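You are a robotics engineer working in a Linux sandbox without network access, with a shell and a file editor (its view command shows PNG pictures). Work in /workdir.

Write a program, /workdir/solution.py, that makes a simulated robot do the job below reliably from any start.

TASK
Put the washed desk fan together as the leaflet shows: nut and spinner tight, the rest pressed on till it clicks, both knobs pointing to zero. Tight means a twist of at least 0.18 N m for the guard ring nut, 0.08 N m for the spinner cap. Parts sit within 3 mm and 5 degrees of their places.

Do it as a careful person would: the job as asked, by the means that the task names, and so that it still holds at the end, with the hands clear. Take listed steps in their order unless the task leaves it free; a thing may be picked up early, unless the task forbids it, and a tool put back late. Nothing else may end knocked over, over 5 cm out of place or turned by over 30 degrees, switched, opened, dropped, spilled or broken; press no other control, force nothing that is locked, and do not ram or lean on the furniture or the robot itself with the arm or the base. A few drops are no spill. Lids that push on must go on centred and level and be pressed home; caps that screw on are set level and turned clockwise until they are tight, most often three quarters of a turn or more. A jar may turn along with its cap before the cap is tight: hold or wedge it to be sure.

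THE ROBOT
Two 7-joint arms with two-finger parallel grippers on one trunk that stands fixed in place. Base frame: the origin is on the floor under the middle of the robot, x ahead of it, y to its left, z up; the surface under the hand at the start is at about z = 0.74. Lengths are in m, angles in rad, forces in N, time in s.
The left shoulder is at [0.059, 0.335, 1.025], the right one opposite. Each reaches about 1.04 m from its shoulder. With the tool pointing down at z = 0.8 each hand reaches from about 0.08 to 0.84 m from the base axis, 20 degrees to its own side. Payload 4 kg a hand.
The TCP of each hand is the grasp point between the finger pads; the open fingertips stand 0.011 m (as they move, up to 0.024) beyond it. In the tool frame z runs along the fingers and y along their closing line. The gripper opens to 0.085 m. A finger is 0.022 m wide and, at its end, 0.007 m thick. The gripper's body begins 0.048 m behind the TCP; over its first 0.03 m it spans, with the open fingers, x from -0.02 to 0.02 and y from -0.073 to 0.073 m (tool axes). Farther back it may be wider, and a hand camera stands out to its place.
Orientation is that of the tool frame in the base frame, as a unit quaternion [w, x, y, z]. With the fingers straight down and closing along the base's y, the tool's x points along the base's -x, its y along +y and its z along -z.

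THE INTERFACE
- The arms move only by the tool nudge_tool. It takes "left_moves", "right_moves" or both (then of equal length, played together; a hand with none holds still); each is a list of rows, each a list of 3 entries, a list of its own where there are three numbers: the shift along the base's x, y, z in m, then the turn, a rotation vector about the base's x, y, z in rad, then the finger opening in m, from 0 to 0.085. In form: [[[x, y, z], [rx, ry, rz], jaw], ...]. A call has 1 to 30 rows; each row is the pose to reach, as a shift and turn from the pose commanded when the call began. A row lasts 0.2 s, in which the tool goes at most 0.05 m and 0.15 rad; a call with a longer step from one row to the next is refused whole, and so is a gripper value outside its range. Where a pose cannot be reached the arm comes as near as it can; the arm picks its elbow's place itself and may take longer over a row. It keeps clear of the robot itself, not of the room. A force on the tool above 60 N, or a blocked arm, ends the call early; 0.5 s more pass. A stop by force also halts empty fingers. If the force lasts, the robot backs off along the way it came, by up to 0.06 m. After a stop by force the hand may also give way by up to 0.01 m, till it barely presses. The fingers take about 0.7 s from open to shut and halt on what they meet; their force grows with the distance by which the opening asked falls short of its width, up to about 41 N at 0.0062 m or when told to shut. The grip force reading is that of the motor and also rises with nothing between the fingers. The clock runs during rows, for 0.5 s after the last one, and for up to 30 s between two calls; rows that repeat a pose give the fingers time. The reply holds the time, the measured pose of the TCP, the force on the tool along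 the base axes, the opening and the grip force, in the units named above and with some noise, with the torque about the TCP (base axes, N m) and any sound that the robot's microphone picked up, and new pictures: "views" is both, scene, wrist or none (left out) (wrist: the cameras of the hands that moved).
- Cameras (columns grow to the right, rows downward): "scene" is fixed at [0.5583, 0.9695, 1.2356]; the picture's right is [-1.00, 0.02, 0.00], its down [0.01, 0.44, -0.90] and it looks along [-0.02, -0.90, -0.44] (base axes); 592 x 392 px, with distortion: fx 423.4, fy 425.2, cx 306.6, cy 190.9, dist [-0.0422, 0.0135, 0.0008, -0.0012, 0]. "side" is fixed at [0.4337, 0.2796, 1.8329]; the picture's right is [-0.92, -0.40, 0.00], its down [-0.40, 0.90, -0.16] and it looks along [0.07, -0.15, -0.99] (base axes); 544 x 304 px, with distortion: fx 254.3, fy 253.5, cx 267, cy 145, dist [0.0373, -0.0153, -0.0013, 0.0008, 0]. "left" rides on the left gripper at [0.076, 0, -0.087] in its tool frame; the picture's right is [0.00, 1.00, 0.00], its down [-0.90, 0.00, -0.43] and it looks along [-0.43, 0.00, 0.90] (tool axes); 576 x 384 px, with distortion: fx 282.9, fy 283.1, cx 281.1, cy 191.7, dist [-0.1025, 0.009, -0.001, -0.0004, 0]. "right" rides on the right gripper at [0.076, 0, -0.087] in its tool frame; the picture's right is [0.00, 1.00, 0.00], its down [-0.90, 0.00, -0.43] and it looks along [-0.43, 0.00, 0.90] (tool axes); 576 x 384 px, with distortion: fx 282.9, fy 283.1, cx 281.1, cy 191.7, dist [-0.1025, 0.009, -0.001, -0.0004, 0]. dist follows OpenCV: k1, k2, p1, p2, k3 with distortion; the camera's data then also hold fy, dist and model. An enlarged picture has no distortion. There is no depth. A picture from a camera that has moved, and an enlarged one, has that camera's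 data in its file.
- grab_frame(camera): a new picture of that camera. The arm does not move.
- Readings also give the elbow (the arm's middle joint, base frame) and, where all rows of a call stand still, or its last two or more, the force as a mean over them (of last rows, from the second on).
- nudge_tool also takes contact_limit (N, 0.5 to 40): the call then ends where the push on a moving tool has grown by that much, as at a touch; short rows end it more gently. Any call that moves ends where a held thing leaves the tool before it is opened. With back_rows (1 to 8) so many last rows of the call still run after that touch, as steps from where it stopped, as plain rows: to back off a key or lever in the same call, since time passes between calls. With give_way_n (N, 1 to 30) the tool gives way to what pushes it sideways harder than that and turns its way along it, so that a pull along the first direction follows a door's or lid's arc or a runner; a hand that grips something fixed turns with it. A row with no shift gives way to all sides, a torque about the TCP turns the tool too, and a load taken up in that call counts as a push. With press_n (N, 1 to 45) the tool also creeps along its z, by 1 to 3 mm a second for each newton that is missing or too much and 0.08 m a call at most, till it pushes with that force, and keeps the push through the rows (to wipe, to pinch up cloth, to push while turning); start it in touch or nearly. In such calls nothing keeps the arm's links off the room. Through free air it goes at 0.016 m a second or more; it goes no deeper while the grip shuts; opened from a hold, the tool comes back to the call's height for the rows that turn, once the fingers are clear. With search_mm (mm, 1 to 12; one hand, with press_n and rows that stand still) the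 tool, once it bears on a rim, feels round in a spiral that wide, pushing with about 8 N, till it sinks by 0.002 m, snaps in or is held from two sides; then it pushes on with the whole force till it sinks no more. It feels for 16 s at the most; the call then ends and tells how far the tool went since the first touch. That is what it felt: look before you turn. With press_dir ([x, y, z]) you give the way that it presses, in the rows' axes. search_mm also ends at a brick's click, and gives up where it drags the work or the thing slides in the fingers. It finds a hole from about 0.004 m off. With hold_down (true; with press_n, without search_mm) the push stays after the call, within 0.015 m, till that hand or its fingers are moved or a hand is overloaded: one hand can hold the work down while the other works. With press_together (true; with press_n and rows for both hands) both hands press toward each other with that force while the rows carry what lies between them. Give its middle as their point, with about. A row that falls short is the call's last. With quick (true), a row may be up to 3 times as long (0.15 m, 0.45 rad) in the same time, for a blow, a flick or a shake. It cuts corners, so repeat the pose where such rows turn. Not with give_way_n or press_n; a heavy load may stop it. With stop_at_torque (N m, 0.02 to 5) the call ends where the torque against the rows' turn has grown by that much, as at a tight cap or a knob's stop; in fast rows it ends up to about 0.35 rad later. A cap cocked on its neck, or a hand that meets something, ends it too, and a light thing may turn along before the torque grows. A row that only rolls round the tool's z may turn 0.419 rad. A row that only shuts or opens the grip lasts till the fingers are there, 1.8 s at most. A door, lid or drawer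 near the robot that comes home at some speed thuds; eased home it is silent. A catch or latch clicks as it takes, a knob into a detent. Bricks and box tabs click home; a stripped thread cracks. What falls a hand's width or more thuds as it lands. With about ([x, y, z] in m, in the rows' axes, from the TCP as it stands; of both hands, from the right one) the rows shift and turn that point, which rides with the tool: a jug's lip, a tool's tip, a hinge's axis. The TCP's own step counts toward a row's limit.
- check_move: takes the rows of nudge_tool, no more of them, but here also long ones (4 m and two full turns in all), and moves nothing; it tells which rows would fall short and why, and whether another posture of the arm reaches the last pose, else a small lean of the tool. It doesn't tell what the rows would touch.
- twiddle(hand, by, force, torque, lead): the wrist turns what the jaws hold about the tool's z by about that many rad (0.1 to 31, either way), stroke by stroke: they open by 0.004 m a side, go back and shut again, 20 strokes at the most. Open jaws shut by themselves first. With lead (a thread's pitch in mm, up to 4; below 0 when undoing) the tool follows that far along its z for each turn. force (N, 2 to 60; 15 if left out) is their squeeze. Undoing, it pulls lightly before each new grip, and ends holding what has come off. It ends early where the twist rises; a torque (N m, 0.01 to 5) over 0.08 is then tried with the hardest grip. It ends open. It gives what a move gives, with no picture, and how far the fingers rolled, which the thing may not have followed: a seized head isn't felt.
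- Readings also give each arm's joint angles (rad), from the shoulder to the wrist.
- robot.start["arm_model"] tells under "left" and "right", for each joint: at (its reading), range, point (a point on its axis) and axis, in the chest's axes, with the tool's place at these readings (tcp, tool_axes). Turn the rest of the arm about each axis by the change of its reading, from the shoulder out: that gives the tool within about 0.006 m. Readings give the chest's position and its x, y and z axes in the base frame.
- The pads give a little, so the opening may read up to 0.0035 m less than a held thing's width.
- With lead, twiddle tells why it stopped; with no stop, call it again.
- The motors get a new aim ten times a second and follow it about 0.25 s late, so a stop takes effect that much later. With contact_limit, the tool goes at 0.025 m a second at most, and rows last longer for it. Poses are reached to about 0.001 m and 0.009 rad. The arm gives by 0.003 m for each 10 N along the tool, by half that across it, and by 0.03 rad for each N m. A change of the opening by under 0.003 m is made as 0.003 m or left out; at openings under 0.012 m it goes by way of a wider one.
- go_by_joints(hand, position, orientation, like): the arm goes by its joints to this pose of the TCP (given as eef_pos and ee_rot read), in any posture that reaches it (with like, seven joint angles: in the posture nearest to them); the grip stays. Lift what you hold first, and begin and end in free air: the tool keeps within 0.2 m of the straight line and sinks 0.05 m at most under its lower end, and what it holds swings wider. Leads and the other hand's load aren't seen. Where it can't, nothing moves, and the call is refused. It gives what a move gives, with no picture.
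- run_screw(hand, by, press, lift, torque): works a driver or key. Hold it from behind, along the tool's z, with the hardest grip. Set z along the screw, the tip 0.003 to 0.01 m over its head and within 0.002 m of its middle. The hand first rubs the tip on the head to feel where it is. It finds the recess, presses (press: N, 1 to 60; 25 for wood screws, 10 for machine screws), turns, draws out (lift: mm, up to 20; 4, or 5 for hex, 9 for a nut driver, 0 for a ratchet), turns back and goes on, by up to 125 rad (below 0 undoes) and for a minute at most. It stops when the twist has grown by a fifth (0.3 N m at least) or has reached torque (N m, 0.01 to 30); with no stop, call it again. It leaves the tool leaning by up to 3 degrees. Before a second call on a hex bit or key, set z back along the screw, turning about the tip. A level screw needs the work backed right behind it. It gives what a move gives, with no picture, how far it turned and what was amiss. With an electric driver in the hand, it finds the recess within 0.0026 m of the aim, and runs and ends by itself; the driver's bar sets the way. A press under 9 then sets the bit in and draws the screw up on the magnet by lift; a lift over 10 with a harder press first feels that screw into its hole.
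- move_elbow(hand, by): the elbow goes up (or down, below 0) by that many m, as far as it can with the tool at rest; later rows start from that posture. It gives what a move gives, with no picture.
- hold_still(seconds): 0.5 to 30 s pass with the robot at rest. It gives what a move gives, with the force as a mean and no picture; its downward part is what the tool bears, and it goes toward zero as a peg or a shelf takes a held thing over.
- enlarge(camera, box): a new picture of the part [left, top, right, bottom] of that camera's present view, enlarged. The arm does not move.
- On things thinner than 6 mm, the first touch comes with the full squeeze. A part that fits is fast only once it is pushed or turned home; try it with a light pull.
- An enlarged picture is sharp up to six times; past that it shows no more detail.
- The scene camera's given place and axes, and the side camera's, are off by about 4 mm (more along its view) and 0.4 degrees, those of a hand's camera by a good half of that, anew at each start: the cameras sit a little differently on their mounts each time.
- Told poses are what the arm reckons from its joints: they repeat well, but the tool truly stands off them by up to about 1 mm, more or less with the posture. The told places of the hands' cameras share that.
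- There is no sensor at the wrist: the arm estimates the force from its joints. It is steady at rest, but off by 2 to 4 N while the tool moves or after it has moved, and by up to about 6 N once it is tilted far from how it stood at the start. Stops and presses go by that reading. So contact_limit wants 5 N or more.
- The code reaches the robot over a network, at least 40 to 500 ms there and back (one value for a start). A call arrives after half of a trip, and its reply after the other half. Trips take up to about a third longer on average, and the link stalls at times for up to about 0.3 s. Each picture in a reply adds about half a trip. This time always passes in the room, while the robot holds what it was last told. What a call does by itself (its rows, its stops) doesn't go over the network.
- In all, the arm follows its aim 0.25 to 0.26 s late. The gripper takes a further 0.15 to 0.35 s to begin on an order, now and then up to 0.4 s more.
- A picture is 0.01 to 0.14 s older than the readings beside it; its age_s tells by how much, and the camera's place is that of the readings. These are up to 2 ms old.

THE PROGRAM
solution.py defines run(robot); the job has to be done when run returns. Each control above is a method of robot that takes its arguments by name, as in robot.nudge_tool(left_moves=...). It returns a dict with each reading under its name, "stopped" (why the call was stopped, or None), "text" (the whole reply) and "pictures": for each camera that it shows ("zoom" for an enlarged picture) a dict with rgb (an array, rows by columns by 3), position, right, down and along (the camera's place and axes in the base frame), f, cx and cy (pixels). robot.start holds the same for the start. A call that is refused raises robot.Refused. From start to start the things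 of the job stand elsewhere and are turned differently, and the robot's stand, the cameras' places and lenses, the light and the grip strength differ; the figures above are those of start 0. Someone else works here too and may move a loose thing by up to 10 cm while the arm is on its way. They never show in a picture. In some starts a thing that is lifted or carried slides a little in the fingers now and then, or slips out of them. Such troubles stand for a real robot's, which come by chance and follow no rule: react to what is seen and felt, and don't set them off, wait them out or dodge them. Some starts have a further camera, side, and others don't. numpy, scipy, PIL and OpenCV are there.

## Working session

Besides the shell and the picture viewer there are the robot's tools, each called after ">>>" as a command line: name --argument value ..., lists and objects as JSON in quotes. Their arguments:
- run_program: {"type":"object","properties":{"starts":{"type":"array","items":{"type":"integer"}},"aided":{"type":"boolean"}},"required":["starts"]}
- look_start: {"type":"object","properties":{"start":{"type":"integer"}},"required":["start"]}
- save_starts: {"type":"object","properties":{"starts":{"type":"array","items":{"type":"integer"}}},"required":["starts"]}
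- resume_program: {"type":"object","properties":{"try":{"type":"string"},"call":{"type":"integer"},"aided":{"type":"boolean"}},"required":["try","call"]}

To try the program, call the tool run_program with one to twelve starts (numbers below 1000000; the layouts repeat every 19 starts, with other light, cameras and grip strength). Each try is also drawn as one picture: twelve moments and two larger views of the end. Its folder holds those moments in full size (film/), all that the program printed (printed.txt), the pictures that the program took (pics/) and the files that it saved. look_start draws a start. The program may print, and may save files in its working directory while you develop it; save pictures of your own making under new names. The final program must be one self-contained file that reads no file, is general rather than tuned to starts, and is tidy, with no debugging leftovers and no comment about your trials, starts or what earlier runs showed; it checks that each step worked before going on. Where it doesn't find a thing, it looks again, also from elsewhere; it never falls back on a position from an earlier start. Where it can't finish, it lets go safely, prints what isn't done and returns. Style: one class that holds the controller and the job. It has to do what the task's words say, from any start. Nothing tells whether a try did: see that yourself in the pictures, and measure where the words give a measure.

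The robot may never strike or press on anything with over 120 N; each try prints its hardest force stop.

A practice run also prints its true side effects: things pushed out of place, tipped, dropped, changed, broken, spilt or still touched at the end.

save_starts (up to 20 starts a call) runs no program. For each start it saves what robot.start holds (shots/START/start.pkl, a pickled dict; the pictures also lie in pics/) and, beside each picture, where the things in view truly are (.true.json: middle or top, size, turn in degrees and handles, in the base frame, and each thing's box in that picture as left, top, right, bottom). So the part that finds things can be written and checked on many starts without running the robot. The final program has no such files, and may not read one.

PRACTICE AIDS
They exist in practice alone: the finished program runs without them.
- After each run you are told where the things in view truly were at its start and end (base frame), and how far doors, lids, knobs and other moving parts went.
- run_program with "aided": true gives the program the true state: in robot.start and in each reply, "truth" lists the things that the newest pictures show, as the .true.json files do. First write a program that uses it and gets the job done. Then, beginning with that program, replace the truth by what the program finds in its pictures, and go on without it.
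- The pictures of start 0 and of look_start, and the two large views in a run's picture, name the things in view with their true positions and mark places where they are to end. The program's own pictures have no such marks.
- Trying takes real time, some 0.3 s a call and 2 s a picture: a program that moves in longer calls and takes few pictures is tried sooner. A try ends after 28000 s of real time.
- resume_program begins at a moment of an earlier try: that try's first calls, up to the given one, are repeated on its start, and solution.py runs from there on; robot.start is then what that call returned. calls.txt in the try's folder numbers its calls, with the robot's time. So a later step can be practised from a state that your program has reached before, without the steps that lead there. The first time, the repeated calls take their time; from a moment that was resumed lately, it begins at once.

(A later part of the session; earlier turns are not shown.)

```bash
cd /workdir && ls && cat build.sh && wc -l src/* && cat src/b_class.py
```

```text
base.py
build.sh
dev
exp1.py
mont.py
pics
runs
shots
show.py
solution.py
src
start0
truth.py
vis0.py
#!/bin/bash
cd /workdir
cat src/a_head.py src/b_class.py > src/final.py
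if [ "$1" = final ]; then cp src/final.py solution.py; else cat src/final.py src/dev_hooks.py $2 > solution.py; fi
python3 -c "import solution" && wc -l solution.py
   558 src/a_head.py
   904 src/b_class.py
    77 src/dev_hooks.py
  1454 src/final.py
  2993 total

class FanAssembler:
    """The controller and the job. A step that goes wrong raises RuntimeError and is tried anew."""

    def __init__(self, robot):
        self.robot, self.readings = robot, robot.start
        self.jaw = dict.fromkeys(SIDE, OPEN)
        self.mount_error = {hand: np.zeros(6) for hand in SIDE}
        self.hold, self.clicked = None, False
        self.trays, self.bumps, self.uneven, self.strays = [], [], [], {}
        self.sightings = {name: np.zeros(GRID.shape[:2]) for name in (*PARTS, 'speed disc', 'timer disc', 'head')}
        self.axis, self.yaw, self.fan_known = None, 0., False
        self.placed, self.done = [], []

    # Readings

    def call(self, control, **arguments):
        reply = getattr(self.robot, control)(**arguments)
        if 'left_eef_pos' in reply:
            self.readings = reply
        self.clicked |= any('heard' in line and 'snap' in line for line in reply['text'].splitlines())
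        return reply

    def tcp(self, hand):
        return np.array(self.readings[hand + '_eef_pos'])

    def axes(self, hand):
        return Rotation.from_quat(np.roll(self.readings[hand + '_ee_rot'], -1)).as_matrix()

    def gap(self, hand):
        return self.readings[hand + '_finger_gap']

    def force(self, hand):
        return np.array(self.readings[hand + '_force'])

    def bearing(self, hand):
        """The hand's bearing, counted on past a half turn as the last joint is wound."""
        rough = heading(hand, self.tcp(hand)) - SIDE[hand] * self.readings[hand + '_joint angles'][6]
        return rough + wrap(bearing_of(self.axes(hand)) - rough)

    def contorted(self, hand):
        """Whether the elbow or the wrist has swung out of the arm's upright plane."""
        return max(map(abs, self.readings[hand + '_joint angles'][2:5:2])) > .5

    def holding(self, hand):
        return self.hold is not None and self.hold.hand == hand

    # Moving

    def nudge(self, hand, steps, **options):
        """Play (shift, turn) steps; tell whether they were stopped, and notice a part that is lost."""
        rows = [[list(map(float, shift)), list(map(float, turn)), float(self.jaw[hand])] for shift, turn in steps]
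        stopped = self.call('nudge_tool', **{hand + '_moves': rows}, **options)['stopped']
        if self.holding(hand) and ('left the tool' in (stopped or '') or self.gap(hand) < self.hold.gap * .6):
            lost, self.hold = self.hold, None
            self.strays[lost.name] = self.tcp(hand) + self.axes(hand) @ lost.top
            raise RuntimeError(f'the {lost.name} slipped out of the fingers')
        return stopped

    def shift(self, hand, step, turn=0.):
        """Move the arm's aim a little, turn it about the upright, and let the force settle."""
        return self.nudge(hand, [(step * share, turn * share * UP) for share in (.5, 1, 1, 1)])

    def grip(self, hand, opening):
        self.jaw[hand] = opening
        self.nudge(hand, [(np.zeros(3), np.zeros(3))])

    def glide(self, hand, point, axes=None, touch=None, pace=.04):
        """Go straight to a pose. With touch, a push of that force ends the move and True is returned."""
        start, first = self.tcp(hand), self.bearing(hand)
        axes = self.axes(hand) if axes is None else axes
        roll = heading(hand, point) + twist_of(hand, point, axes) - first
        if abs(wrap(roll)) < .2:
            roll = wrap(roll)
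        own = about_z(-first) @ self.axes(hand)
        swing = turn_of(about_z(-first - roll) @ axes @ own.T)
        count = int(max(np.linalg.norm(point - start) / pace, np.hypot(np.linalg.norm(swing), roll) / .135)) + 1
        poses = [(start + (point - start) * share, about_z(first + roll * share) @ spin(swing * share) @ own)
                 for share in (*np.linspace(0, 1, count + 1), 1, 1)]
        for k in range(0, count + 2, 22):
            steps = [(spot - poses[k][0], turn_of(turned @ poses[k][1].T)) for spot, turned in poses[k + 1:k + 23]]
            stopped = self.nudge(hand, steps, **({'contact_limit': touch} if touch else {}))
            if stopped and not touch:
                raise RuntimeError(f'the {hand} hand was stopped: {stopped}')
            if stopped:
                return True
        return False

    def rise(self, hand, by):
        self.glide(hand, within_reach(hand, self.tcp(hand) + by * UP, self.axes(hand)), pace=.025)

    def withdraw(self, hand):
        """Open the empty fingers a little and draw them back along their length."""
        self.grip(hand, min(OPEN, self.gap(hand) + .012))
        axes = self.axes(hand)
        self.glide(hand, within_reach(hand, self.tcp(hand) - .1 * axes[:, 2], axes), pace=.025)

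    def body(self, hand):
        """Points of the hand and of what it holds, in the tool frame."""
        points = hand_points(self.gap(hand), self.gap(hand))
        if self.holding(hand):
            part = PARTS[self.hold.name]
            rim = spokes(24) * part.radius - part.height * UP
            points = np.vstack([points, self.hold.top + rim @ self.hold.level])
        return points

    def travel(self, hand, point, axes):
        """Go up, over and down to a pose, or as near as the arm reaches, clear of all that is known."""
        start, before, first = self.tcp(hand), self.axes(hand), self.bearing(hand)
        point = within_reach(hand, point, axes)
        roll = heading(hand, point) + twist_of(hand, point, axes) - first
        body, posts = self.body(hand), self.obstacles()
        least = max(start[2], point[2])
        for height in np.arange(least, max(least + .01, 1.2), .02):
            near = within_reach(hand, np.r_[start[:2], height], before)
            far = within_reach(hand, np.r_[point[:2], height], axes)
            if all(clearance(near + (far - near) * share + body @ (about_z(roll * turn) @ end).T, posts) > .012
                   for share in np.linspace(0, 1, 15) for turn, end in ((share, before), (share - 1, axes))):
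                break
        if height > start[2] + .005:
            self.glide(hand, near)
        if height > point[2] + .005:
            self.glide(hand, far, axes)
        for _ in range(3):
            self.glide(hand, point, axes)
            if np.linalg.norm(self.tcp(hand) - point) < .01 and np.linalg.norm(self.axes(hand) - axes) < .1:
                return
        raise RuntimeError(f'the {hand} arm does not reach where it should')

    def park(self, hand):
        """Bring the hand to its side of the table, and the arm to its plain posture."""
        spot = np.array([.42, .45 * SIDE[hand], 1.08])
        axes = attitude(heading(hand, spot), .2)
        if apart(self.tcp(hand), spot) > .02:
            self.travel(hand, spot, axes)
        if self.contorted(hand):
            self.call('go_by_joints', hand=hand, position=spot.tolist(), like=[0, .3, 0, 1.5, 0, 1.2, 0],
                      orientation=np.roll(Rotation.from_matrix(axes).as_quat(), 1).tolist())

    def take_turn(self, hand):
        """Get the other hand out of the way."""
        self.park(OTHER[hand])
        if self.contorted(hand):
            self.park(hand)

    # What stands where

    def place(self, name):
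        return self.axis + about_z(self.yaw)[:2, :2] @ PINS.get(name, (0, 0))

    def height_of(self, name):
        return PARTS[name].seat if name in self.done else PARTS[name].rest

    def fan_top(self):
        return max([SHAFT_TOP] + [PARTS[name].rest for name in self.placed])

    def approach(self, name):
        """The height of a part's top at which it comes in over its place."""
        return (PARTS[name].entry if name in PINS else self.fan_top() + PARTS[name].height) + .016

    def floor(self, spot):
        if self.fan_known and inside(spot, PLATE, self.axis, self.yaw, -.01):
            return PLATE_TOP
        return TRAY_FLOOR if any(inside(spot, (-TRAY_HALF, TRAY_HALF), *tray) for tray in self.trays) else TABLE

    def far_edge(self):
        """How far ahead the trays reach; the leaflet stands a little beyond."""
        return max((centre[0] for centre, _ in self.trays), default=.7) + TRAY_HALF[0]

    def nearer_hand(self, spot):
        return min(SIDE, key=lambda hand: apart(spot, SHOULDER[hand]))

    def fan_posts(self, skip=None):
        yoke = self.axis + np.outer([-.045, .045], about_z(self.yaw)[:2, 0])
        posts = [posts_at(self.axis, .034, .87), posts_at(self.axis, .014, SHAFT_TOP), posts_at(yoke, .016, .87)]
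        for name in set(self.placed) - {skip}:
            part = PARTS[name]
            if name == 'rear guard':
                posts += [posts_at(self.axis, part.radius, part.rest - part.height, HEAD_BOTTOM),
                          posts_at(self.axis + spokes(72)[:, :2] * part.offset, .004, part.rest, HEAD_BOTTOM)]
            else:
                posts.append(posts_at(self.place(name), part.radius, part.rest, 0 if name in PINS else HEAD_BOTTOM))
        return np.vstack(posts)

    def part_posts(self, skip=None):
        posts = [np.zeros((0, 5))]
        for name, part in PARTS.items():
            spot, score = peak(self.sightings[name])
            if name != skip and name not in self.placed and score > .3:
                posts.append(posts_at(spot, part.radius + .003, TRAY_FLOOR + part.height))
        return np.vstack(posts)

    def table_posts(self, skip=None):
        rims = [posts_at(rectangle((-TRAY_HALF, TRAY_HALF), *tray), .006, TRAY_RIM) for tray in self.trays]
        return np.vstack([self.part_posts(skip), *rims, *self.bumps])

    def obstacles(self, skip=None):
        if not self.fan_known:
            return np.vstack([self.table_posts(skip), posts_at((.6, 0), .4, SHAFT_TOP)])
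        plate = posts_at(rectangle(PLATE, self.axis, self.yaw), .004, PLATE_TOP)
        return np.vstack([self.table_posts(skip), self.fan_posts(), plate])

    # Looking

    def close_up(self, hand, point, size):
        """An enlarged picture, size across, about a point."""
        x, y, depth = ((point - self.tcp(hand)) @ self.axes(hand) - CAMERA) @ CAMERA_AXES
        half = np.clip(size / depth * 283 / 2, 32, 190) * np.array([1.5, 1])
        middle = np.clip(np.array([x, y]) * 283 / depth + [281, 192], half + 1, [575, 383] - half)
        box = [int(edge) for edge in (*(middle - half), *(middle + half))]
        return remount(self.call('enlarge', camera=hand, box=box)['pictures']['zoom'], self.mount_error[hand])

    def measure(self, hand, outline, point, span=.008):
        """Fit an outline near a point in a new picture; None if it is not there.

        Its top is told for the point's height, and its centre for the height that its size shows.
        """
        size = 2 * (max(radius for profile in outline for radius, _ in profile) / 1000 + span) + .006
        pic = self.close_up(hand, point, size)
        centre, share = fit_outline(pic, outline, point, span)
        if share < (.45 if len(outline) > 2 else .55):
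            return None
        ray = centre - pic['position']
        return SimpleNamespace(top=centre + ray * (point - centre)[2] / ray[2], centre=centre, pic=pic)

    def hover(self, hand, point, axes, height, back=.015, aside=0.):
        """Bring the camera over a point, so that the point's height hardly affects where it shows."""
        shift = about_z(bearing_of(axes)) @ [back, aside, 0] - axes @ CAMERA
        body, posts = self.body(hand) @ axes.T, self.obstacles()
        for level in np.arange(height, 1.15, .01):
            spot = within_reach(hand, np.r_[point[:2] + shift[:2], level], axes)
            if clearance(spot + body, posts) > .015:
                break
        self.travel(hand, spot, axes)

    def scan(self, hand):
        """Take a wide picture and note what shows in it; what was there and does not show fades."""
        pic = remount(self.call('grab_frame', camera=hand)['pictures'][hand], self.mount_error[hand])
        view = plan_view(pic)
        kept = 1 - .4 * cv2.erode(view(.76)[1], np.ones((15, 15)))
        for name, old in self.sightings.items():
            if name not in self.placed and (name != 'head' or 'rear guard' in self.placed):
                self.sightings[name] = np.maximum(old * kept, likeness(view, name) * self.plausible(name))
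        return pic

    def expect(self, name, spot):
        """Note where a thing is to be looked for first."""
        self.sightings[name] = .5 * (apart(GRID, spot) < CELL)

    def plausible(self, name):
        """Weights against the pictures on the leaflet behind the trays, and the base's own colours."""
        weights = 1 - .5 * ramp(GRID[..., 0] - self.far_edge(), .03, .07)
        if name in PARTS and self.fan_known:
            weights *= 1 - inside(GRID, PLATE, self.axis, self.yaw, .005)
        return weights

    def survey(self, ahead=.54):
        """Look over the whole table from above."""
        pics = []
        for hand, stations in (('right', (-.36, -.18, 0.)), ('left', (.38, .16))):
            self.take_turn(hand)
            self.jaw[hand] = OPEN
            for station in stations:
                self.travel(hand, np.array([ahead, station, 1.1]), attitude(SIDE[hand] * np.pi / 2, .2))
                pics.append(self.scan(hand))
        if len(self.trays) < 2:
            self.trays = max(self.trays, find_trays(pics), key=len)
        return pics

    def candidates(self, name):
        """Look closer at each spot where a thing may be, surveying anew when none is left.

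        Yields the hand that hovers there and the spot, until the caller has what it wants.
        """
        for ahead in (None, .46, .6):
            if ahead:
                self.survey(ahead)
            for _ in range(4):
                spot, score = peak(self.sightings[name] * self.plausible(name))
                if score < .25:
                    break
                hand = self.nearer_hand(spot)
                self.take_turn(hand)
                self.jaw[hand] = OPEN
                height = .98 if name in PARTS else 1.06
                self.hover(hand, spot, attitude(heading(hand, spot), .2), height, back=0)
                self.scan(hand)
                found, score = peak(self.sightings[name] * self.plausible(name))
                if apart(found, spot) < .04:
                    yield hand, found
                    self.sightings[name][apart(GRID, found) < .025] = 0
        raise RuntimeError(f'the {name} was not found')

    def locate(self, name):
        """Find a loose part; returns the hand that saw it, its top and, for a knob, its pointer."""
        part = PARTS[name]
< truncated lines 322-619 >
...art, hand = PARTS[name], self.nearer_hand(middle)
        grip = SimpleNamespace(**{**vars(part), **(part.flipped if up[2] < -.6 else {})})
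        top = middle + np.copysign(part.height / 2 - grip.depth / 2, up[2]) * up + grip.depth / 2 * UP
        if abs(up[2]) < .6:
            grip.depth, top = .016, middle + .008 * UP

        def demerit(hold):
            camera = top + hold.level @ (CAMERA - hold.top)
            return (200 * (hold.level[:, 1] @ up) ** 2 + 60 * max(0, camera[0] - self.far_edge())
                    + 8 * (.6 < abs(lean_of(hold.level, up)) < 1.5))

        hold = self.plan_grasp(SimpleNamespace(name=name, hand=hand), grip, top, (*LEANS, -.3, -.6), demerit)
        self.take_turn(hand)
        self.grasp(hold, grip, top)
        self.uneven.append(posts_at(middle, part.radius, TABLE))
        self.glide(hand, self.tcp(hand) + way_in(hold.level), pace=.02)
        own_top = hold.top + (middle + part.height / 2 * up - top) @ hold.level * [1, 0, 1]
        lean = lean_of(hold.level, up)
        if abs(lean) > 1.3:
            self.hand_over(own_top, lean)
        else:
            hold.top, hold.level = own_top, attitude(0, np.clip(lean, -.6, .6))
        self.put_down()

    def hand_over(self, top, lean):
        """Turn the held part's top toward the other hand, which takes it as from above.

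        The top is given in the tool frame, with the lean at which the part would stand upright.
        """
        old, part, giver, taker = self.hold, PARTS[self.hold.name], self.hold.hand, OTHER[self.hold.hand]
        meeting, slant, toward = np.array([.48, 0, 1.14]), 1.48, 1 if np.sin(lean) > .3 else -1
        bearing = -SIDE[giver] * toward * np.pi / 2
        offering = attitude(bearing, lean - toward * slant)
        taking = spin([SIDE[giver] * slant, 0, 0]) @ attitude(0)
        new = SimpleNamespace(name=old.name, hand=taker, level=attitude(0),
                              top=(tip_length(part.width) - part.depth) * UP)
        self.park(taker)
        self.travel(giver, meeting + [0, .15 * SIDE[giver], -.02], attitude(bearing))
        for _ in range(2):
            self.glide(giver, meeting - offering @ top, offering)
        self.jaw[taker] = part.width + .018
        point = meeting - taking @ new.top
        self.glide(taker, point - .07 * taking[:, 2], taking)
        for short in (.02, 0):
            if self.glide(taker, point - short * taking[:, 2], taking, touch=10):
                break
        try:
            self.close_on(new, part.width)
            self.grip(giver, old.gap + .018)
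        finally:
            self.withdraw(giver if self.holding(taker) else taker)
        self.park(giver)

    def retrieve(self, name):
        """Look for a stray part, and bring it to where the work can go on with it."""
        part, pose = PARTS[name], self.search(name)
        in_basket = not pose or (apart(pose[0], self.axis) < .08 and HEAD_BOTTOM < pose[0][2] < .912)
        if name == 'spinner' and 'rotor' in self.done and in_basket:
            return self.take_off('rotor')
        if not pose:
            raise RuntimeError(f'the {name} is nowhere to be seen')
        middle, up = pose
        top, distance = middle[2] + part.height / 2, apart(middle, self.axis)
        if up[2] > .997 and name not in PINS and distance < .003 and top < part.rest + .003:
            self.placed.append(name)
        elif up[2] > .99 and distance > .14 and top < min(self.floor(middle), TRAY_FLOOR) + part.height + .0025:
            self.expect(name, middle)
        else:
            return self.fetch(name, middle, up)
        del self.strays[name]

    def take_off(self, name):
        """Lift a part that lies loosely on the fan off it again."""
        self.placed.remove(name)
        self.done.remove(name)
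        self.strays[name] = np.r_[self.axis, PARTS[name].seat - PARTS[name].height / 2]
        self.fetch(name, self.strays[name], UP)

    # Fitting the parts

    def sight_place(self, name):
        """With the part in hand, look past it at where it goes."""
        hold, part = self.hold, PARTS[name]
        cost, axes = self.placing(name, hold)
        if cost == np.inf:
            raise RuntimeError(f'the {name} cannot be brought to its place as it is held')
        outline, height = (DISC, PLATE_TOP) if name in PINS else self.summit()
        target = np.r_[self.place(name), height]
        level = self.approach(name) + .002 - (axes @ hold.top)[2]
        back = .015 + axes[2, 0] / axes[2, 2] * (level + (axes @ CAMERA)[2] - height)
        self.hover(hold.hand, target, axes, level, back, part.aside * SIDE[hold.hand])
        seen = self.measure(hold.hand, outline, target)
        if not seen or (name in PINS and apart(seen.top, target) > .003):
            raise RuntimeError('the fan is no longer where it was seen')
        self.axis = self.axis + (seen.top - target)[:2]

    def insert(self, name):
        """Lower the held part onto its mate until it rests there."""
        hold, part, hand = self.hold, PARTS[name], self.hold.hand

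        def pose(height):
            axes = self.placing(name, hold)[1]
            return np.r_[self.place(name), height] - axes @ hold.top, axes

        def proud():
            return (self.tcp(hand) + self.axes(hand) @ hold.top)[2] - part.rest

        self.travel(hand, *pose(self.approach(name)))
        if self.glide(hand, *pose(part.entry + .012), touch=10):
            raise RuntimeError(f'the {name} met something over its place')
        self.check_hold()
        if self.descend(hand, *pose(part.entry + .002)):
            raise RuntimeError(f'the {name} met something over its place')
        self.glide(hand, *pose(part.rest - .003), touch=7)
        if proud() > part.entry - part.rest - .002:
            self.nudge(hand, [(np.zeros(3), np.zeros(3))] * 4, press_n=10, search_mm=3, press_dir=[0, 0, -1])
            self.axis = self.axis + (self.tcp(hand) + self.axes(hand) @ hold.top)[:2] - self.place(name)
        if proud() > max(part.entry - part.rest - .002, .003):
            raise RuntimeError(f'the {name} did not go onto its place')

    def bear_down(self, hand, force):
        """Push down step by step, giving way to the side, until it clicks or the force is reached.

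        Returns the point that the arm then aims at, which lies beyond the tool.
        """
        aim = start = self.tcp(hand)
        while not self.clicked and self.force(hand)[2] < force and aim[2] > start[2] - .06:
            step = self.force(hand) * [.0003, .0003, 0] - UP * (.003 if self.force(hand)[2] < force - 4 else .0015)
            if self.shift(hand, step):
                return self.tcp(hand)
            aim = aim + step
        return aim

    def inspect(self, hand, name, axes=None):
        """Look down on a part that was put on the fan; fails if it is not on its place."""
        top = np.r_[self.place(name), self.height_of(name)]
        self.hover(hand, top, self.axes(hand) if axes is None else axes, max(top[2] + .05 + PARTS[name].radius, .96))
        seen = self.measure(hand, SET_KNOB if name in PINS else PARTS[name].outline, top)
        if not seen or apart(seen.top, top) > .006:
            if not self.clicked:
                self.placed.remove(name)
                self.strays[name] = top
            raise RuntimeError(f'the {name} does not show on its place')
        return seen

    def over(self, name):
        """The hand and attitude, as upright as may be, with which to work on a placed part.

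        Over a knob the hand leans, as an edge of the fingertips presses it without turning it.
        """
        part, options = PARTS[name], []
        for hand, lean, bearing in product(SIDE, LEANS[1:3] if name in PINS else LEANS[:3], np.arange(-3., 3.2, .1)):
            axes, top = attitude(bearing, lean), np.r_[self.place(name), part.seat]
            cost = strain(hand, top + .035 * UP, axes) + 30 * lean
            if name in PINS and cost < np.inf:
                points = top + .01 * UP + hand_points(part.width + .012, part.width) @ axes.T
                cost += 400 * max(0, .025 - clearance(points, self.fan_posts(name)))
            options.append((cost + 2 * (apart(self.tcp(hand), top) > .2), hand, axes))
        return min(options, key=lambda option: option[0])[1:]

    def press(self, name):
        """Press a part home with the shut fingertips."""
        hand, axes = self.over(name)
        self.take_turn(hand)
        self.jaw[hand] = 0.
        self.inspect(hand, name, axes)
        corner = axes @ [-.011 * (axes[2, 0] > .05), 0, tip_length(0)]
        point = np.r_[self.place(name), PARTS[name].seat] - corner
        self.glide(hand, within_reach(hand, np.r_[point[:2], self.tcp(hand)[2]], axes), axes)
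        self.glide(hand, point - .006 * UP, axes, touch=8)
        aim = self.bear_down(hand, 52)
        self.shift(hand, self.tcp(hand) - aim)
        self.rise(hand, .04)
        if not self.clicked:
            raise RuntimeError(f'the {name} did not click')

    def screw(self, name):
        """Run a threaded part down, taking aim anew every two turns, and tighten it."""
        part, (hand, axes) = PARTS[name], self.over(name)
        self.take_turn(hand)
        for _ in range(7):
            self.jaw[hand] = part.width + .012
            top = self.inspect(hand, name, axes).centre
            self.axis = top[:2]
            tips = np.clip(top[2], part.seat + .001, part.rest) - part.height + .003
            self.glide(hand, within_reach(hand, np.r_[self.axis, self.tcp(hand)[2]], axes), axes)
            if self.descend(hand, np.r_[self.axis, tips + tip_length(part.width)], axes):
                raise RuntimeError(f'the fingers met something beside the {name}')
            reply = self.call('twiddle', hand=hand, by=11., force=15, lead=1000 * PITCH, torque=part.torque)
            self.jaw[hand] = self.gap(hand)
            home = top[2] - reply['fingers rolled'] / (2 * np.pi) * PITCH < part.seat + .002
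            tight = home and 'twist' in (reply['stopped'] or '')
            if tight and name == 'ring nut':
                self.tighten(hand, axes)
            self.rise(hand, .04)
            if tight:
                return
        raise RuntimeError(f'the {name} does not get tight on its seat')

    def tighten(self, hand, axes):
        """Give the nut its last turn while bearing down, which keeps the base from turning along."""
        nut = PARTS['ring nut']
        self.glide(hand, np.r_[self.tcp(hand)[:2], nut.seat - .009 + tip_length(nut.width)], axes)
        self.grip(hand, 0.)
        aim, twists = self.bear_down(hand, 11), []
        while len(twists) < 10 and (len(twists) < 3 or np.mean(twists[-2:]) < .34):
            self.shift(hand, np.zeros(3), -.05)
            twists.append(self.readings[hand + '_wrist_torque'][2])
        self.shift(hand, self.tcp(hand) - aim)
        self.grip(hand, nut.width + .012)
        if np.mean(twists[-2:]) < .34:
            raise RuntimeError('the ring nut did not get tight')

    def pointer_error(self, seen):
        pointer = pointer_angle(seen.pic, seen.top)
        return 0. if pointer is None else wrap(pointer - self.yaw - np.pi / 2)

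    def point_to_zero(self, name):
        """Check the pointer of a knob that is still loose on its pin, and turn it to zero if it is off."""
        part, (hand, axes) = PARTS[name], self.over(name)
        self.take_turn(hand)
        for _ in range(4):
            self.jaw[hand] = part.width + .012
            seen = self.inspect(hand, name, axes)
            error = self.pointer_error(seen)
            if abs(error) < .04:
                return
            self.glide(hand, within_reach(hand, np.r_[seen.top[:2], self.tcp(hand)[2]], axes), axes)
            if self.descend(hand, seen.top - (tip_length(part.width) - .011) * axes[:, 2], axes):
                raise RuntimeError(f'the fingers met something beside the {name}')
            self.grip(hand, 0.)
            self.shift(hand, np.zeros(3), np.clip(-error, -.25, .25))
            self.release(hand)
        raise RuntimeError(f'the {name} does not stay at zero')

    def fit(self, name):
        """Bring one part to its place and make it fast."""
        if name not in self.placed:
            self.pick(name)
            self.sight_place(name)
            self.insert(name)
            self.placed.append(name)
            self.release(self.hold.hand)
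        if name in PINS and not self.clicked:
            self.point_to_zero(name)
        if PARTS[name].fix == 'press' and not self.clicked:
            self.press(name)
        if PARTS[name].fix == 'screw':
            self.screw(name)
        seen = self.inspect(min(SIDE, key=lambda hand: apart(self.tcp(hand), self.axis)), name)
        if name in PINS and abs(self.pointer_error(seen)) > np.radians(5):
            raise RuntimeError(f'the {name} is fast, but does not point to zero')
        self.axis = self.axis + seen.top[:2] - self.place(name)
        self.done.append(name)

    def missing(self):
        return [name for name in PARTS if name not in self.done]

    def assemble(self):
        for name in self.missing():
            self.fit(name)

    def let_go(self):
        """Bring the hands clear, and put down what is held."""
        for hand in SIDE:
            if self.tcp(hand)[2] < 1.02 and self.holding(hand):
                self.rise(hand, .06)
            elif self.tcp(hand)[2] < 1.02:
                self.withdraw(hand)
        if self.hold:
            self.put_down()

    def recover(self):
        self.let_go()
        for _ in range(6):
            if not self.strays:
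                return self.find_fan()
            self.retrieve(list(self.strays)[-1])
        raise RuntimeError('a part keeps lying wrong')

    def attempt(self, step, *arguments):
        for tries in range(10):
            try:
                if tries:
                    self.recover()
                return step(*arguments)
            except (RuntimeError, self.robot.Refused) as trouble:
                print(f'Trouble: {trouble}.')
        raise RuntimeError('too much went wrong')

    def run(self):
        try:
            self.attempt(self.survey)
            self.attempt(self.find_fan)
            self.attempt(self.calibrate, ('ring nut', 'rear guard'))
            self.attempt(self.calibrate, ('rotor', 'front guard'))
            self.attempt(self.find_fan)
            self.attempt(self.shift_base)
            self.attempt(self.assemble)
        except RuntimeError as trouble:
            print(f'Giving up: {trouble}.')
        for step in (self.let_go, partial(self.park, 'left'), partial(self.park, 'right')):
            try:
                step()
            except (RuntimeError, self.robot.Refused) as trouble:
                print(f'Trouble: {trouble}.')
        print('Not done: ' + ', '.join(self.missing()) + '.' if self.missing() else 'The fan is assembled.')


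def run(robot):
    FanAssembler(robot).run()
```

```bash
cd /workdir && sed -n 318,622p src/b_class.py
```

```text
    def see_head(self, hand, spot):
        """Take the motor's axis from what is on top of it, if that shows."""
        outline, height = self.summit()
        seen = self.measure(hand, outline, np.r_[spot, height], .012)
        if seen:
            self.axis = seen.top[:2]
        return bool(seen)

    def set_base(self, speed, timer):
        self.yaw = direction(timer - speed)
        self.axis = (speed + timer)[:2] / 2 - about_z(self.yaw)[:2, :2] @ np.mean(list(PINS.values()), 0)

    def summit(self):
        """The outline to be seen on top of the motor's axis, and its height."""
        for name in self.placed[::-1]:
            if name not in (*PINS, 'rear guard'):
                return PARTS[name].outline, self.height_of(name)
        return BOSS, BOSS_TOP

    def find_fan(self):
        """Find the fan by its two dials or, once the rear guard hides them, by its head."""
        self.fan_known = False
        for hand, spot in self.candidates('head' if 'rear guard' in self.placed else 'speed disc'):
            self.fan_known = (self.see_head if 'rear guard' in self.placed else self.see_dials)(hand, spot)
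            if self.fan_known:
                return

    def calibrate(self, names):
        """Work out how a camera sits on its hand, from views of one part from both sides."""
        name = min(names, key=lambda name: min(
            apart(peak(self.sightings[name])[0], shoulder) for shoulder in SHOULDER.values()))
        hand, top, _ = self.locate(name)
        views = []
        for twist, height, back, aside in ((1.5, .85, .02, 0), (1.5, .85, .09, 0), (1.5, 1., .02, .1),
                                           (-1.5, 1., .02, .1), (-1.5, .85, .09, 0), (-1.5, .85, .02, 0)):
            self.hover(hand, top, attitude(heading(hand, top) + twist), height, back, aside * np.sign(twist))
            seen = self.measure(hand, PARTS[name].outline, top, .014)
            if seen:
                views.append((seen.pic, project(seen.pic, seen.top)))

        def residuals(values):
            centre = np.r_[values[6:], top[2]]
            misses = [(project(remount(pic, values[:6]), centre) - pixel) / pixels_per_metre(pic, centre)
                      for pic, pixel in views]
            return np.r_[np.ravel(misses) / .0002, values[:6] / .004]

        best = least_squares(residuals, np.r_[np.zeros(6), top[:2]], x_scale=.001)
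        if len(views) < 5 or abs(best.fun).max() > 5:
            raise RuntimeError(f'the views of the {name} disagree')
        self.mount_error[hand] += best.x[:6]

    # Taking and putting down

    def placing(self, name, hold):
        """The easiest attitude in which to bring a part, held so, to its place, and its strain."""
        part, spot, options = PARTS[name], self.place(name), []
        for angle in [self.yaw + np.pi / 2 - hold.pointer] if name in PINS else np.arange(-3., 3., .25):
            axes = about_z(angle) @ hold.level
            cost = strain(hold.hand, np.r_[spot, self.approach(name)] - axes @ hold.top, axes)
            if name in PINS and cost < np.inf:
                low = np.r_[spot, part.seat] - axes @ hold.top
                room = clearance(low + hand_points(part.width + .012, part.width) @ axes.T, self.fan_posts())
                cost += 200 * max(0, .025 - room) if room > .012 else np.inf
            options.append((cost, axes))
        return min(options, key=lambda option: option[0])

    def plan_grasp(self, hold, grip, top, leans, demerit):
        """Complete a hold with the best attitude of the tool, and with where the top then lies in it.

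        demerit rates a hold for what is to follow.
        """
        posts, body = self.obstacles(hold.name), hand_points(grip.width + .012, grip.width)
        rims, posts, best = posts[posts[:, 3] == TRAY_RIM], posts[posts[:, 3] != TRAY_RIM], (np.inf, None)
        for lean, side, bearing in product(leans, (1, -1) if grip.offset else (0,), np.arange(60) * np.pi / 30):
            over = tip_length(grip.width) * np.cos(lean) + .011 * abs(np.sin(lean)) - grip.depth
            point = top + about_z(bearing) @ [-np.tan(lean) * (over + grip.depth / 2), side * grip.offset, over]
            axes = attitude(bearing, lean)
            cost = 12 * abs(lean) + max(strain(hold.hand, point + way, axes) for way in (0, 1.2 * way_in(axes)))
            if cost >= best[0]:
                continue
            points = point + body @ axes.T
            room = min(clearance(points + .003 * UP, posts, lean < 0), clearance(points + way_in(axes), posts))
            to_rim = apart(points[points[:, 2] < TRAY_RIM, None], rims).min(initial=1)
            cost += 800 * max(0, .005 - room) + 20 * (room < 0) + 600 * max(0, .009 - to_rim)
            if cost < best[0]:
                option = SimpleNamespace(**vars(hold), level=axes, top=(top - point) @ axes)
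                best = min(best, (cost + demerit(option), option), key=lambda entry: entry[0])
        if best[1] is None:
            raise RuntimeError(f'the {hold.name} is out of reach')
        return best[1]

    def descend(self, hand, point, axes, touch=10):
        """Come down on a pose in short steps, each of which corrects the last one's error."""
        for over in (.006, .003, 0):
            if self.glide(hand, point + over * UP, axes, touch):
                return True
        return False

    def grasp(self, hold, grip, top):
        """Close the fingers on a part as planned, and note how it lies in them."""
        hand, axes = hold.hand, hold.level
        point = top - axes @ hold.top
        self.jaw[hand] = grip.width + .012
        self.travel(hand, point + way_in(axes), axes)
        if self.descend(hand, point, axes) and self.tcp(hand)[2] > point[2] + .005:
            tips = self.tcp(hand) + tip_length(self.gap(hand)) * axes[:, 2]
            self.bumps.append(posts_at(tips + np.outer([-1, 1], axes[:, 1]) * (self.gap(hand) / 2 + .004),
                                       .008, tips[2]))
            raise RuntimeError(f'the fingers met something beside the {hold.name}')
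        self.close_on(hold, grip.width)
        hold.level = self.axes(hand)
        hold.top[[0, 2]] = ((top - self.tcp(hand)) @ hold.level)[[0, 2]]

    def close_on(self, hold, width):
        self.grip(hold.hand, 0.)
        hold.gap = self.gap(hold.hand)
        if not max(width - .0045, .001) < hold.gap < width + .0035:
            raise RuntimeError(f'the fingers did not close on the {hold.name}')
        self.hold, self.clicked = hold, False
        self.sightings[hold.name][:] = 0
        self.strays.pop(hold.name, None)

    def pick(self, name):
        """Take a part that stands upright on the table, in a way that suits its place."""
        part = PARTS[name]
        self.strays[name] = np.r_[peak(self.sightings[name])[0], TABLE]
        hand, top, pointer = self.locate(name)
        del self.strays[name]
        hold = self.plan_grasp(SimpleNamespace(name=name, hand=hand, pointer=pointer, pointers=[pointer]),
                               part, top, LEANS, lambda hold: min(self.placing(name, hold)[0], 12))
        self.jaw[hand] = part.width + .012
        self.hover(hand, top, hold.level, max(.84, top[2] + .07))
        seen = self.measure(hand, part.outline, top)
        if not seen or apart(seen.top, top) > .004:
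            raise RuntimeError(f'the {name} is no longer where it was seen')
        self.grasp(hold, part, seen.top)
        self.rise(hand, .05)
        self.check_hold()

    def check_hold(self):
        """See how the held part lies in the fingers, and follow it if it has slid down."""
        hold, part = self.hold, PARTS[self.hold.name]
        tcp, axes = self.tcp(hold.hand), self.axes(hold.hand)
        top = tcp + axes @ hold.top
        seen = self.measure(hold.hand, part.outline, top)
        if not seen:
            raise RuntimeError(f'the {hold.name} does not lie in the fingers as it should')
        eye = seen.pic['position']
        slide = (eye - top)[2] * (apart(top, eye) / apart(seen.top, eye) - 1)
        if slide > .0035:
            hold.top = hold.top - slide * UP @ axes
        pointer = pointer_angle(seen.pic, seen.top) if hold.name in PINS else None
        if pointer is not None:
            hold.pointers.append(pointer + bearing_of(hold.level) - bearing_of(axes))
            hold.pointer += np.median(wrap(np.array(hold.pointers) - hold.pointer))

    def release(self, hand):
        self.hold = None
        self.grip(hand, min(OPEN, self.gap(hand) + .012))
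        self.rise(hand, .04)

    def put_down(self):
        """Set the held part down on a free spot of a tray."""
        hold, part, hand = self.hold, PARTS[self.hold.name], self.hold.hand
        body, posts, options = self.body(hand), self.obstacles(hold.name), []
        fitter, taken = self.nearer_hand(self.place(hold.name)), np.vstack([posts, *self.uneven])
        for spot, twist in product(GRID[::10, ::10].reshape(-1, 2), (0, -1.5, 1.5)):
            if self.floor(spot) == TRAY_FLOOR:
                axes = about_z(heading(hand, spot) + twist - bearing_of(hold.level)) @ hold.level
                point = np.r_[spot, TRAY_FLOOR + part.height] - axes @ hold.top
                cost = (strain(hand, point + .06 * UP, axes) + 3 * (self.nearer_hand(spot) != fitter)
                        + 200 * max(0, part.radius + .035 - clearance(np.r_[spot, 0][None], taken))
                        + 800 * max(0, .008 - clearance(point + body @ axes.T, posts)))
                options.append((cost + 10 * abs(apart(spot, self.axis) - .22), spot, point, axes))
        cost, spot, point, axes = min(options, key=lambda option: option[0], default=[np.inf] * 4)
        if cost == np.inf:
            raise RuntimeError(f'there is no room to put the {hold.name} down')
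        self.travel(hand, point + .05 * UP, axes)
        self.glide(hand, point - .002 * UP, axes, touch=8)
        self.strays[hold.name] = np.r_[spot, TRAY_FLOOR]
        self.release(hand)

    def shift_base(self):
        """Move the bare base to where both arms can work over it, if it does not stand so."""
        def excess(spot):
            near, far = sorted(apart(spot, shoulder) for shoulder in SHOULDER.values())
            pins = max(apart(self.place(name) + spot - self.axis,
                             SHOULDER[self.nearer_hand(peak(self.sightings[name])[0])]) for name in PINS)
            return 3 * max(0, near - .645) + max(0, far - .68) + 2 * max(0, pins - .69)

        def free(spot):
            edge = rectangle(PLATE, spot, self.yaw)
            return edge[:, 0].min() > front and clearance(np.c_[edge, np.full(len(edge), TABLE)], posts) > .006

        if excess(self.axis) < .03 or not self.trays:
            return
        posts = self.table_posts() * [1, 1, 1, 2, 1]
        front = min(centre[0] for centre, _ in self.trays) - TRAY_HALF[0] - .02
        goals = sorted((self.axis + shift for shift in product(np.arange(-.2, .01, .01), np.arange(-.1, .11, .01))),
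                       key=lambda spot: excess(spot) + .05 * apart(spot, self.axis))
        goal = next((spot for spot in goals if all(
            free(spot + (self.axis - spot) * share) for share in (0, .2, .4, .6))), self.axis)
        if excess(goal) > excess(self.axis) - .02:
            return
        hand, boss = self.nearer_hand(self.axis), np.r_[self.axis, BOSS_TOP]
        axes = attitude(heading(hand, boss), .3)
        self.take_turn(hand)
        self.jaw[hand] = .05
        self.hover(hand, boss, axes, .97)
        seen = self.measure(hand, BOSS, boss)
        if not seen:
            raise RuntimeError('the base is no longer where it was seen')
        point = seen.top - .006 * UP - .014 * axes[:, 2]
        self.glide(hand, within_reach(hand, point + .075 * UP, axes), axes)
        if self.descend(hand, point, axes):
            raise RuntimeError('the fingers met something on the way to the base')
        self.grip(hand, 0.)
        if abs(self.gap(hand) - .0265) > .003:
            raise RuntimeError('the fingers did not close on the base')
        end = point + np.r_[goal - self.axis, 0]
        self.glide(hand, point + .012 * UP, axes, pace=.004)
        self.glide(hand, end + .012 * UP, axes, pace=.012)
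        self.glide(hand, end - .002 * UP, axes, pace=.003)
        self.axis = goal
        self.grip(hand, .05)
        self.rise(hand, .08)
        self.expect('speed disc', self.place('speed knob'))
        self.find_fan()

    # Fetching a part that has fallen

    def look_round(self, point, height, back, size=None):
        """Pictures of a point from three sides: wide ones or, with a size, enlarged ones."""
        hand, pics = self.nearer_hand(point), []
        self.take_turn(hand)
        self.jaw[hand] = OPEN
        for twist in np.copysign(2.1, twist_of(hand, self.tcp(hand), self.axes(hand))) * np.array([1, 0, -1]):
            self.hover(hand, point, attitude(heading(hand, point) + twist, .1), height, back)
            pics.append(self.close_up(hand, point, size) if size else self.scan(hand))
        return pics

    def examine(self, name, guess):
        """Fit a part's shape near a point; returns how well it fits, its middle and the way its top faces."""
        part = PARTS[name]
        pics = self.look_round(guess, guess[2] + .08 + part.radius, .1, 2 * part.radius + .045)
        middle, up, share = find_pose(pics, part.shape, guess)
        in_base = middle[2] < HEAD_BOTTOM and clearance(middle[None], self.fan_posts()) < 0
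        if in_base or middle[2] < self.floor(middle) + .002:
            share = 0
        return share, middle, -up if name == 'ring nut' and up[2] < 0 else up

    def search(self, name):
        """Look for a stray part; returns its middle and the way its top faces, or None."""
        part, spot = PARTS[name], self.strays[name]
        weights = (1 - .3 * ramp(apart(GRID, spot), .05, .3)) * self.plausible(None)
        weights = weights * ((LEVELS < HEAD_BOTTOM)[:, None, None] | (apart(GRID, self.axis) < .09))
        for post in self.part_posts(name):
            weights[:, apart(GRID, post) < post[2] + .005] *= .5
        for ahead in (None, .54, .44):
            pics = self.survey(ahead) if ahead else self.look_round(spot, 1.1, .11)
            scores, best = stray_likeness(pics, part) * weights, (0,)
            for _ in range(3):
                if scores.max() < .1 or best[0] > .68:
                    break
                level, row, column = np.unravel_index(scores.argmax(), scores.shape)
                guess = np.r_[GRID[row, column], max(LEVELS[level] - .005, TABLE + .8 * part.height)]
                best = max(best, self.examine(name, guess), key=lambda fit: fit[0])
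                tried = (abs(LEVELS - LEVELS[level]) < .035)[:, None, None] & (apart(GRID, guess) < .015)
                scores[tried] = weights[tried] = 0
            if best[0] > .54:
                return best[1:]
        return None

    def fetch(self, name, middle, up):
        """Take up a part however it lies, and stand it upright on a tray."""
        part, hand = PARTS[name], self.nearer_hand(middle)
        grip = SimpleNamespace(**{**vars(part), **(part.flipped if up[2] < -.6 else {})})
        top = middle + np.copysign(part.height / 2 - grip.depth / 2, up[2]) * up + grip.depth / 2 * UP
        if abs(up[2]) < .6:
            grip.depth, top = .016, middle + .008 * UP

        def demerit(hold):
            camera = top + hold.level @ (CAMERA - hold.top)
            return (200 * (hold.level[:, 1] @ up) ** 2 + 60 * max(0, camera[0] - self.far_edge())
                    + 8 * (.6 < abs(lean_of(hold.level, up)) < 1.5))

        hold = self.plan_grasp(SimpleNamespace(name=name, hand=hand), grip, top, (*LEANS, -.3, -.6), demerit)
        self.take_turn(hand)
        self.grasp(hold, grip, top)
        self.uneven.append(posts_at(middle, part.radius, TABLE))
        self.glide(hand, self.tcp(hand) + way_in(hold.level), pace=.02)
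        own_top = hold.top + (middle + part.height / 2 * up - top) @ hold.level * [1, 0, 1]
        lean = lean_of(hold.level, up)
        if abs(lean) > 1.3:
            self.hand_over(own_top, lean)
        else:
            hold.top, hold.level = own_top, attitude(0, np.clip(lean, -.6, .6))
        self.put_down()

    def hand_over(self, top, lean):
        """Turn the held part's top toward the other hand, which takes it as from above.

        The top is given in the tool frame, with the lean at which the part would stand upright.
        """
```

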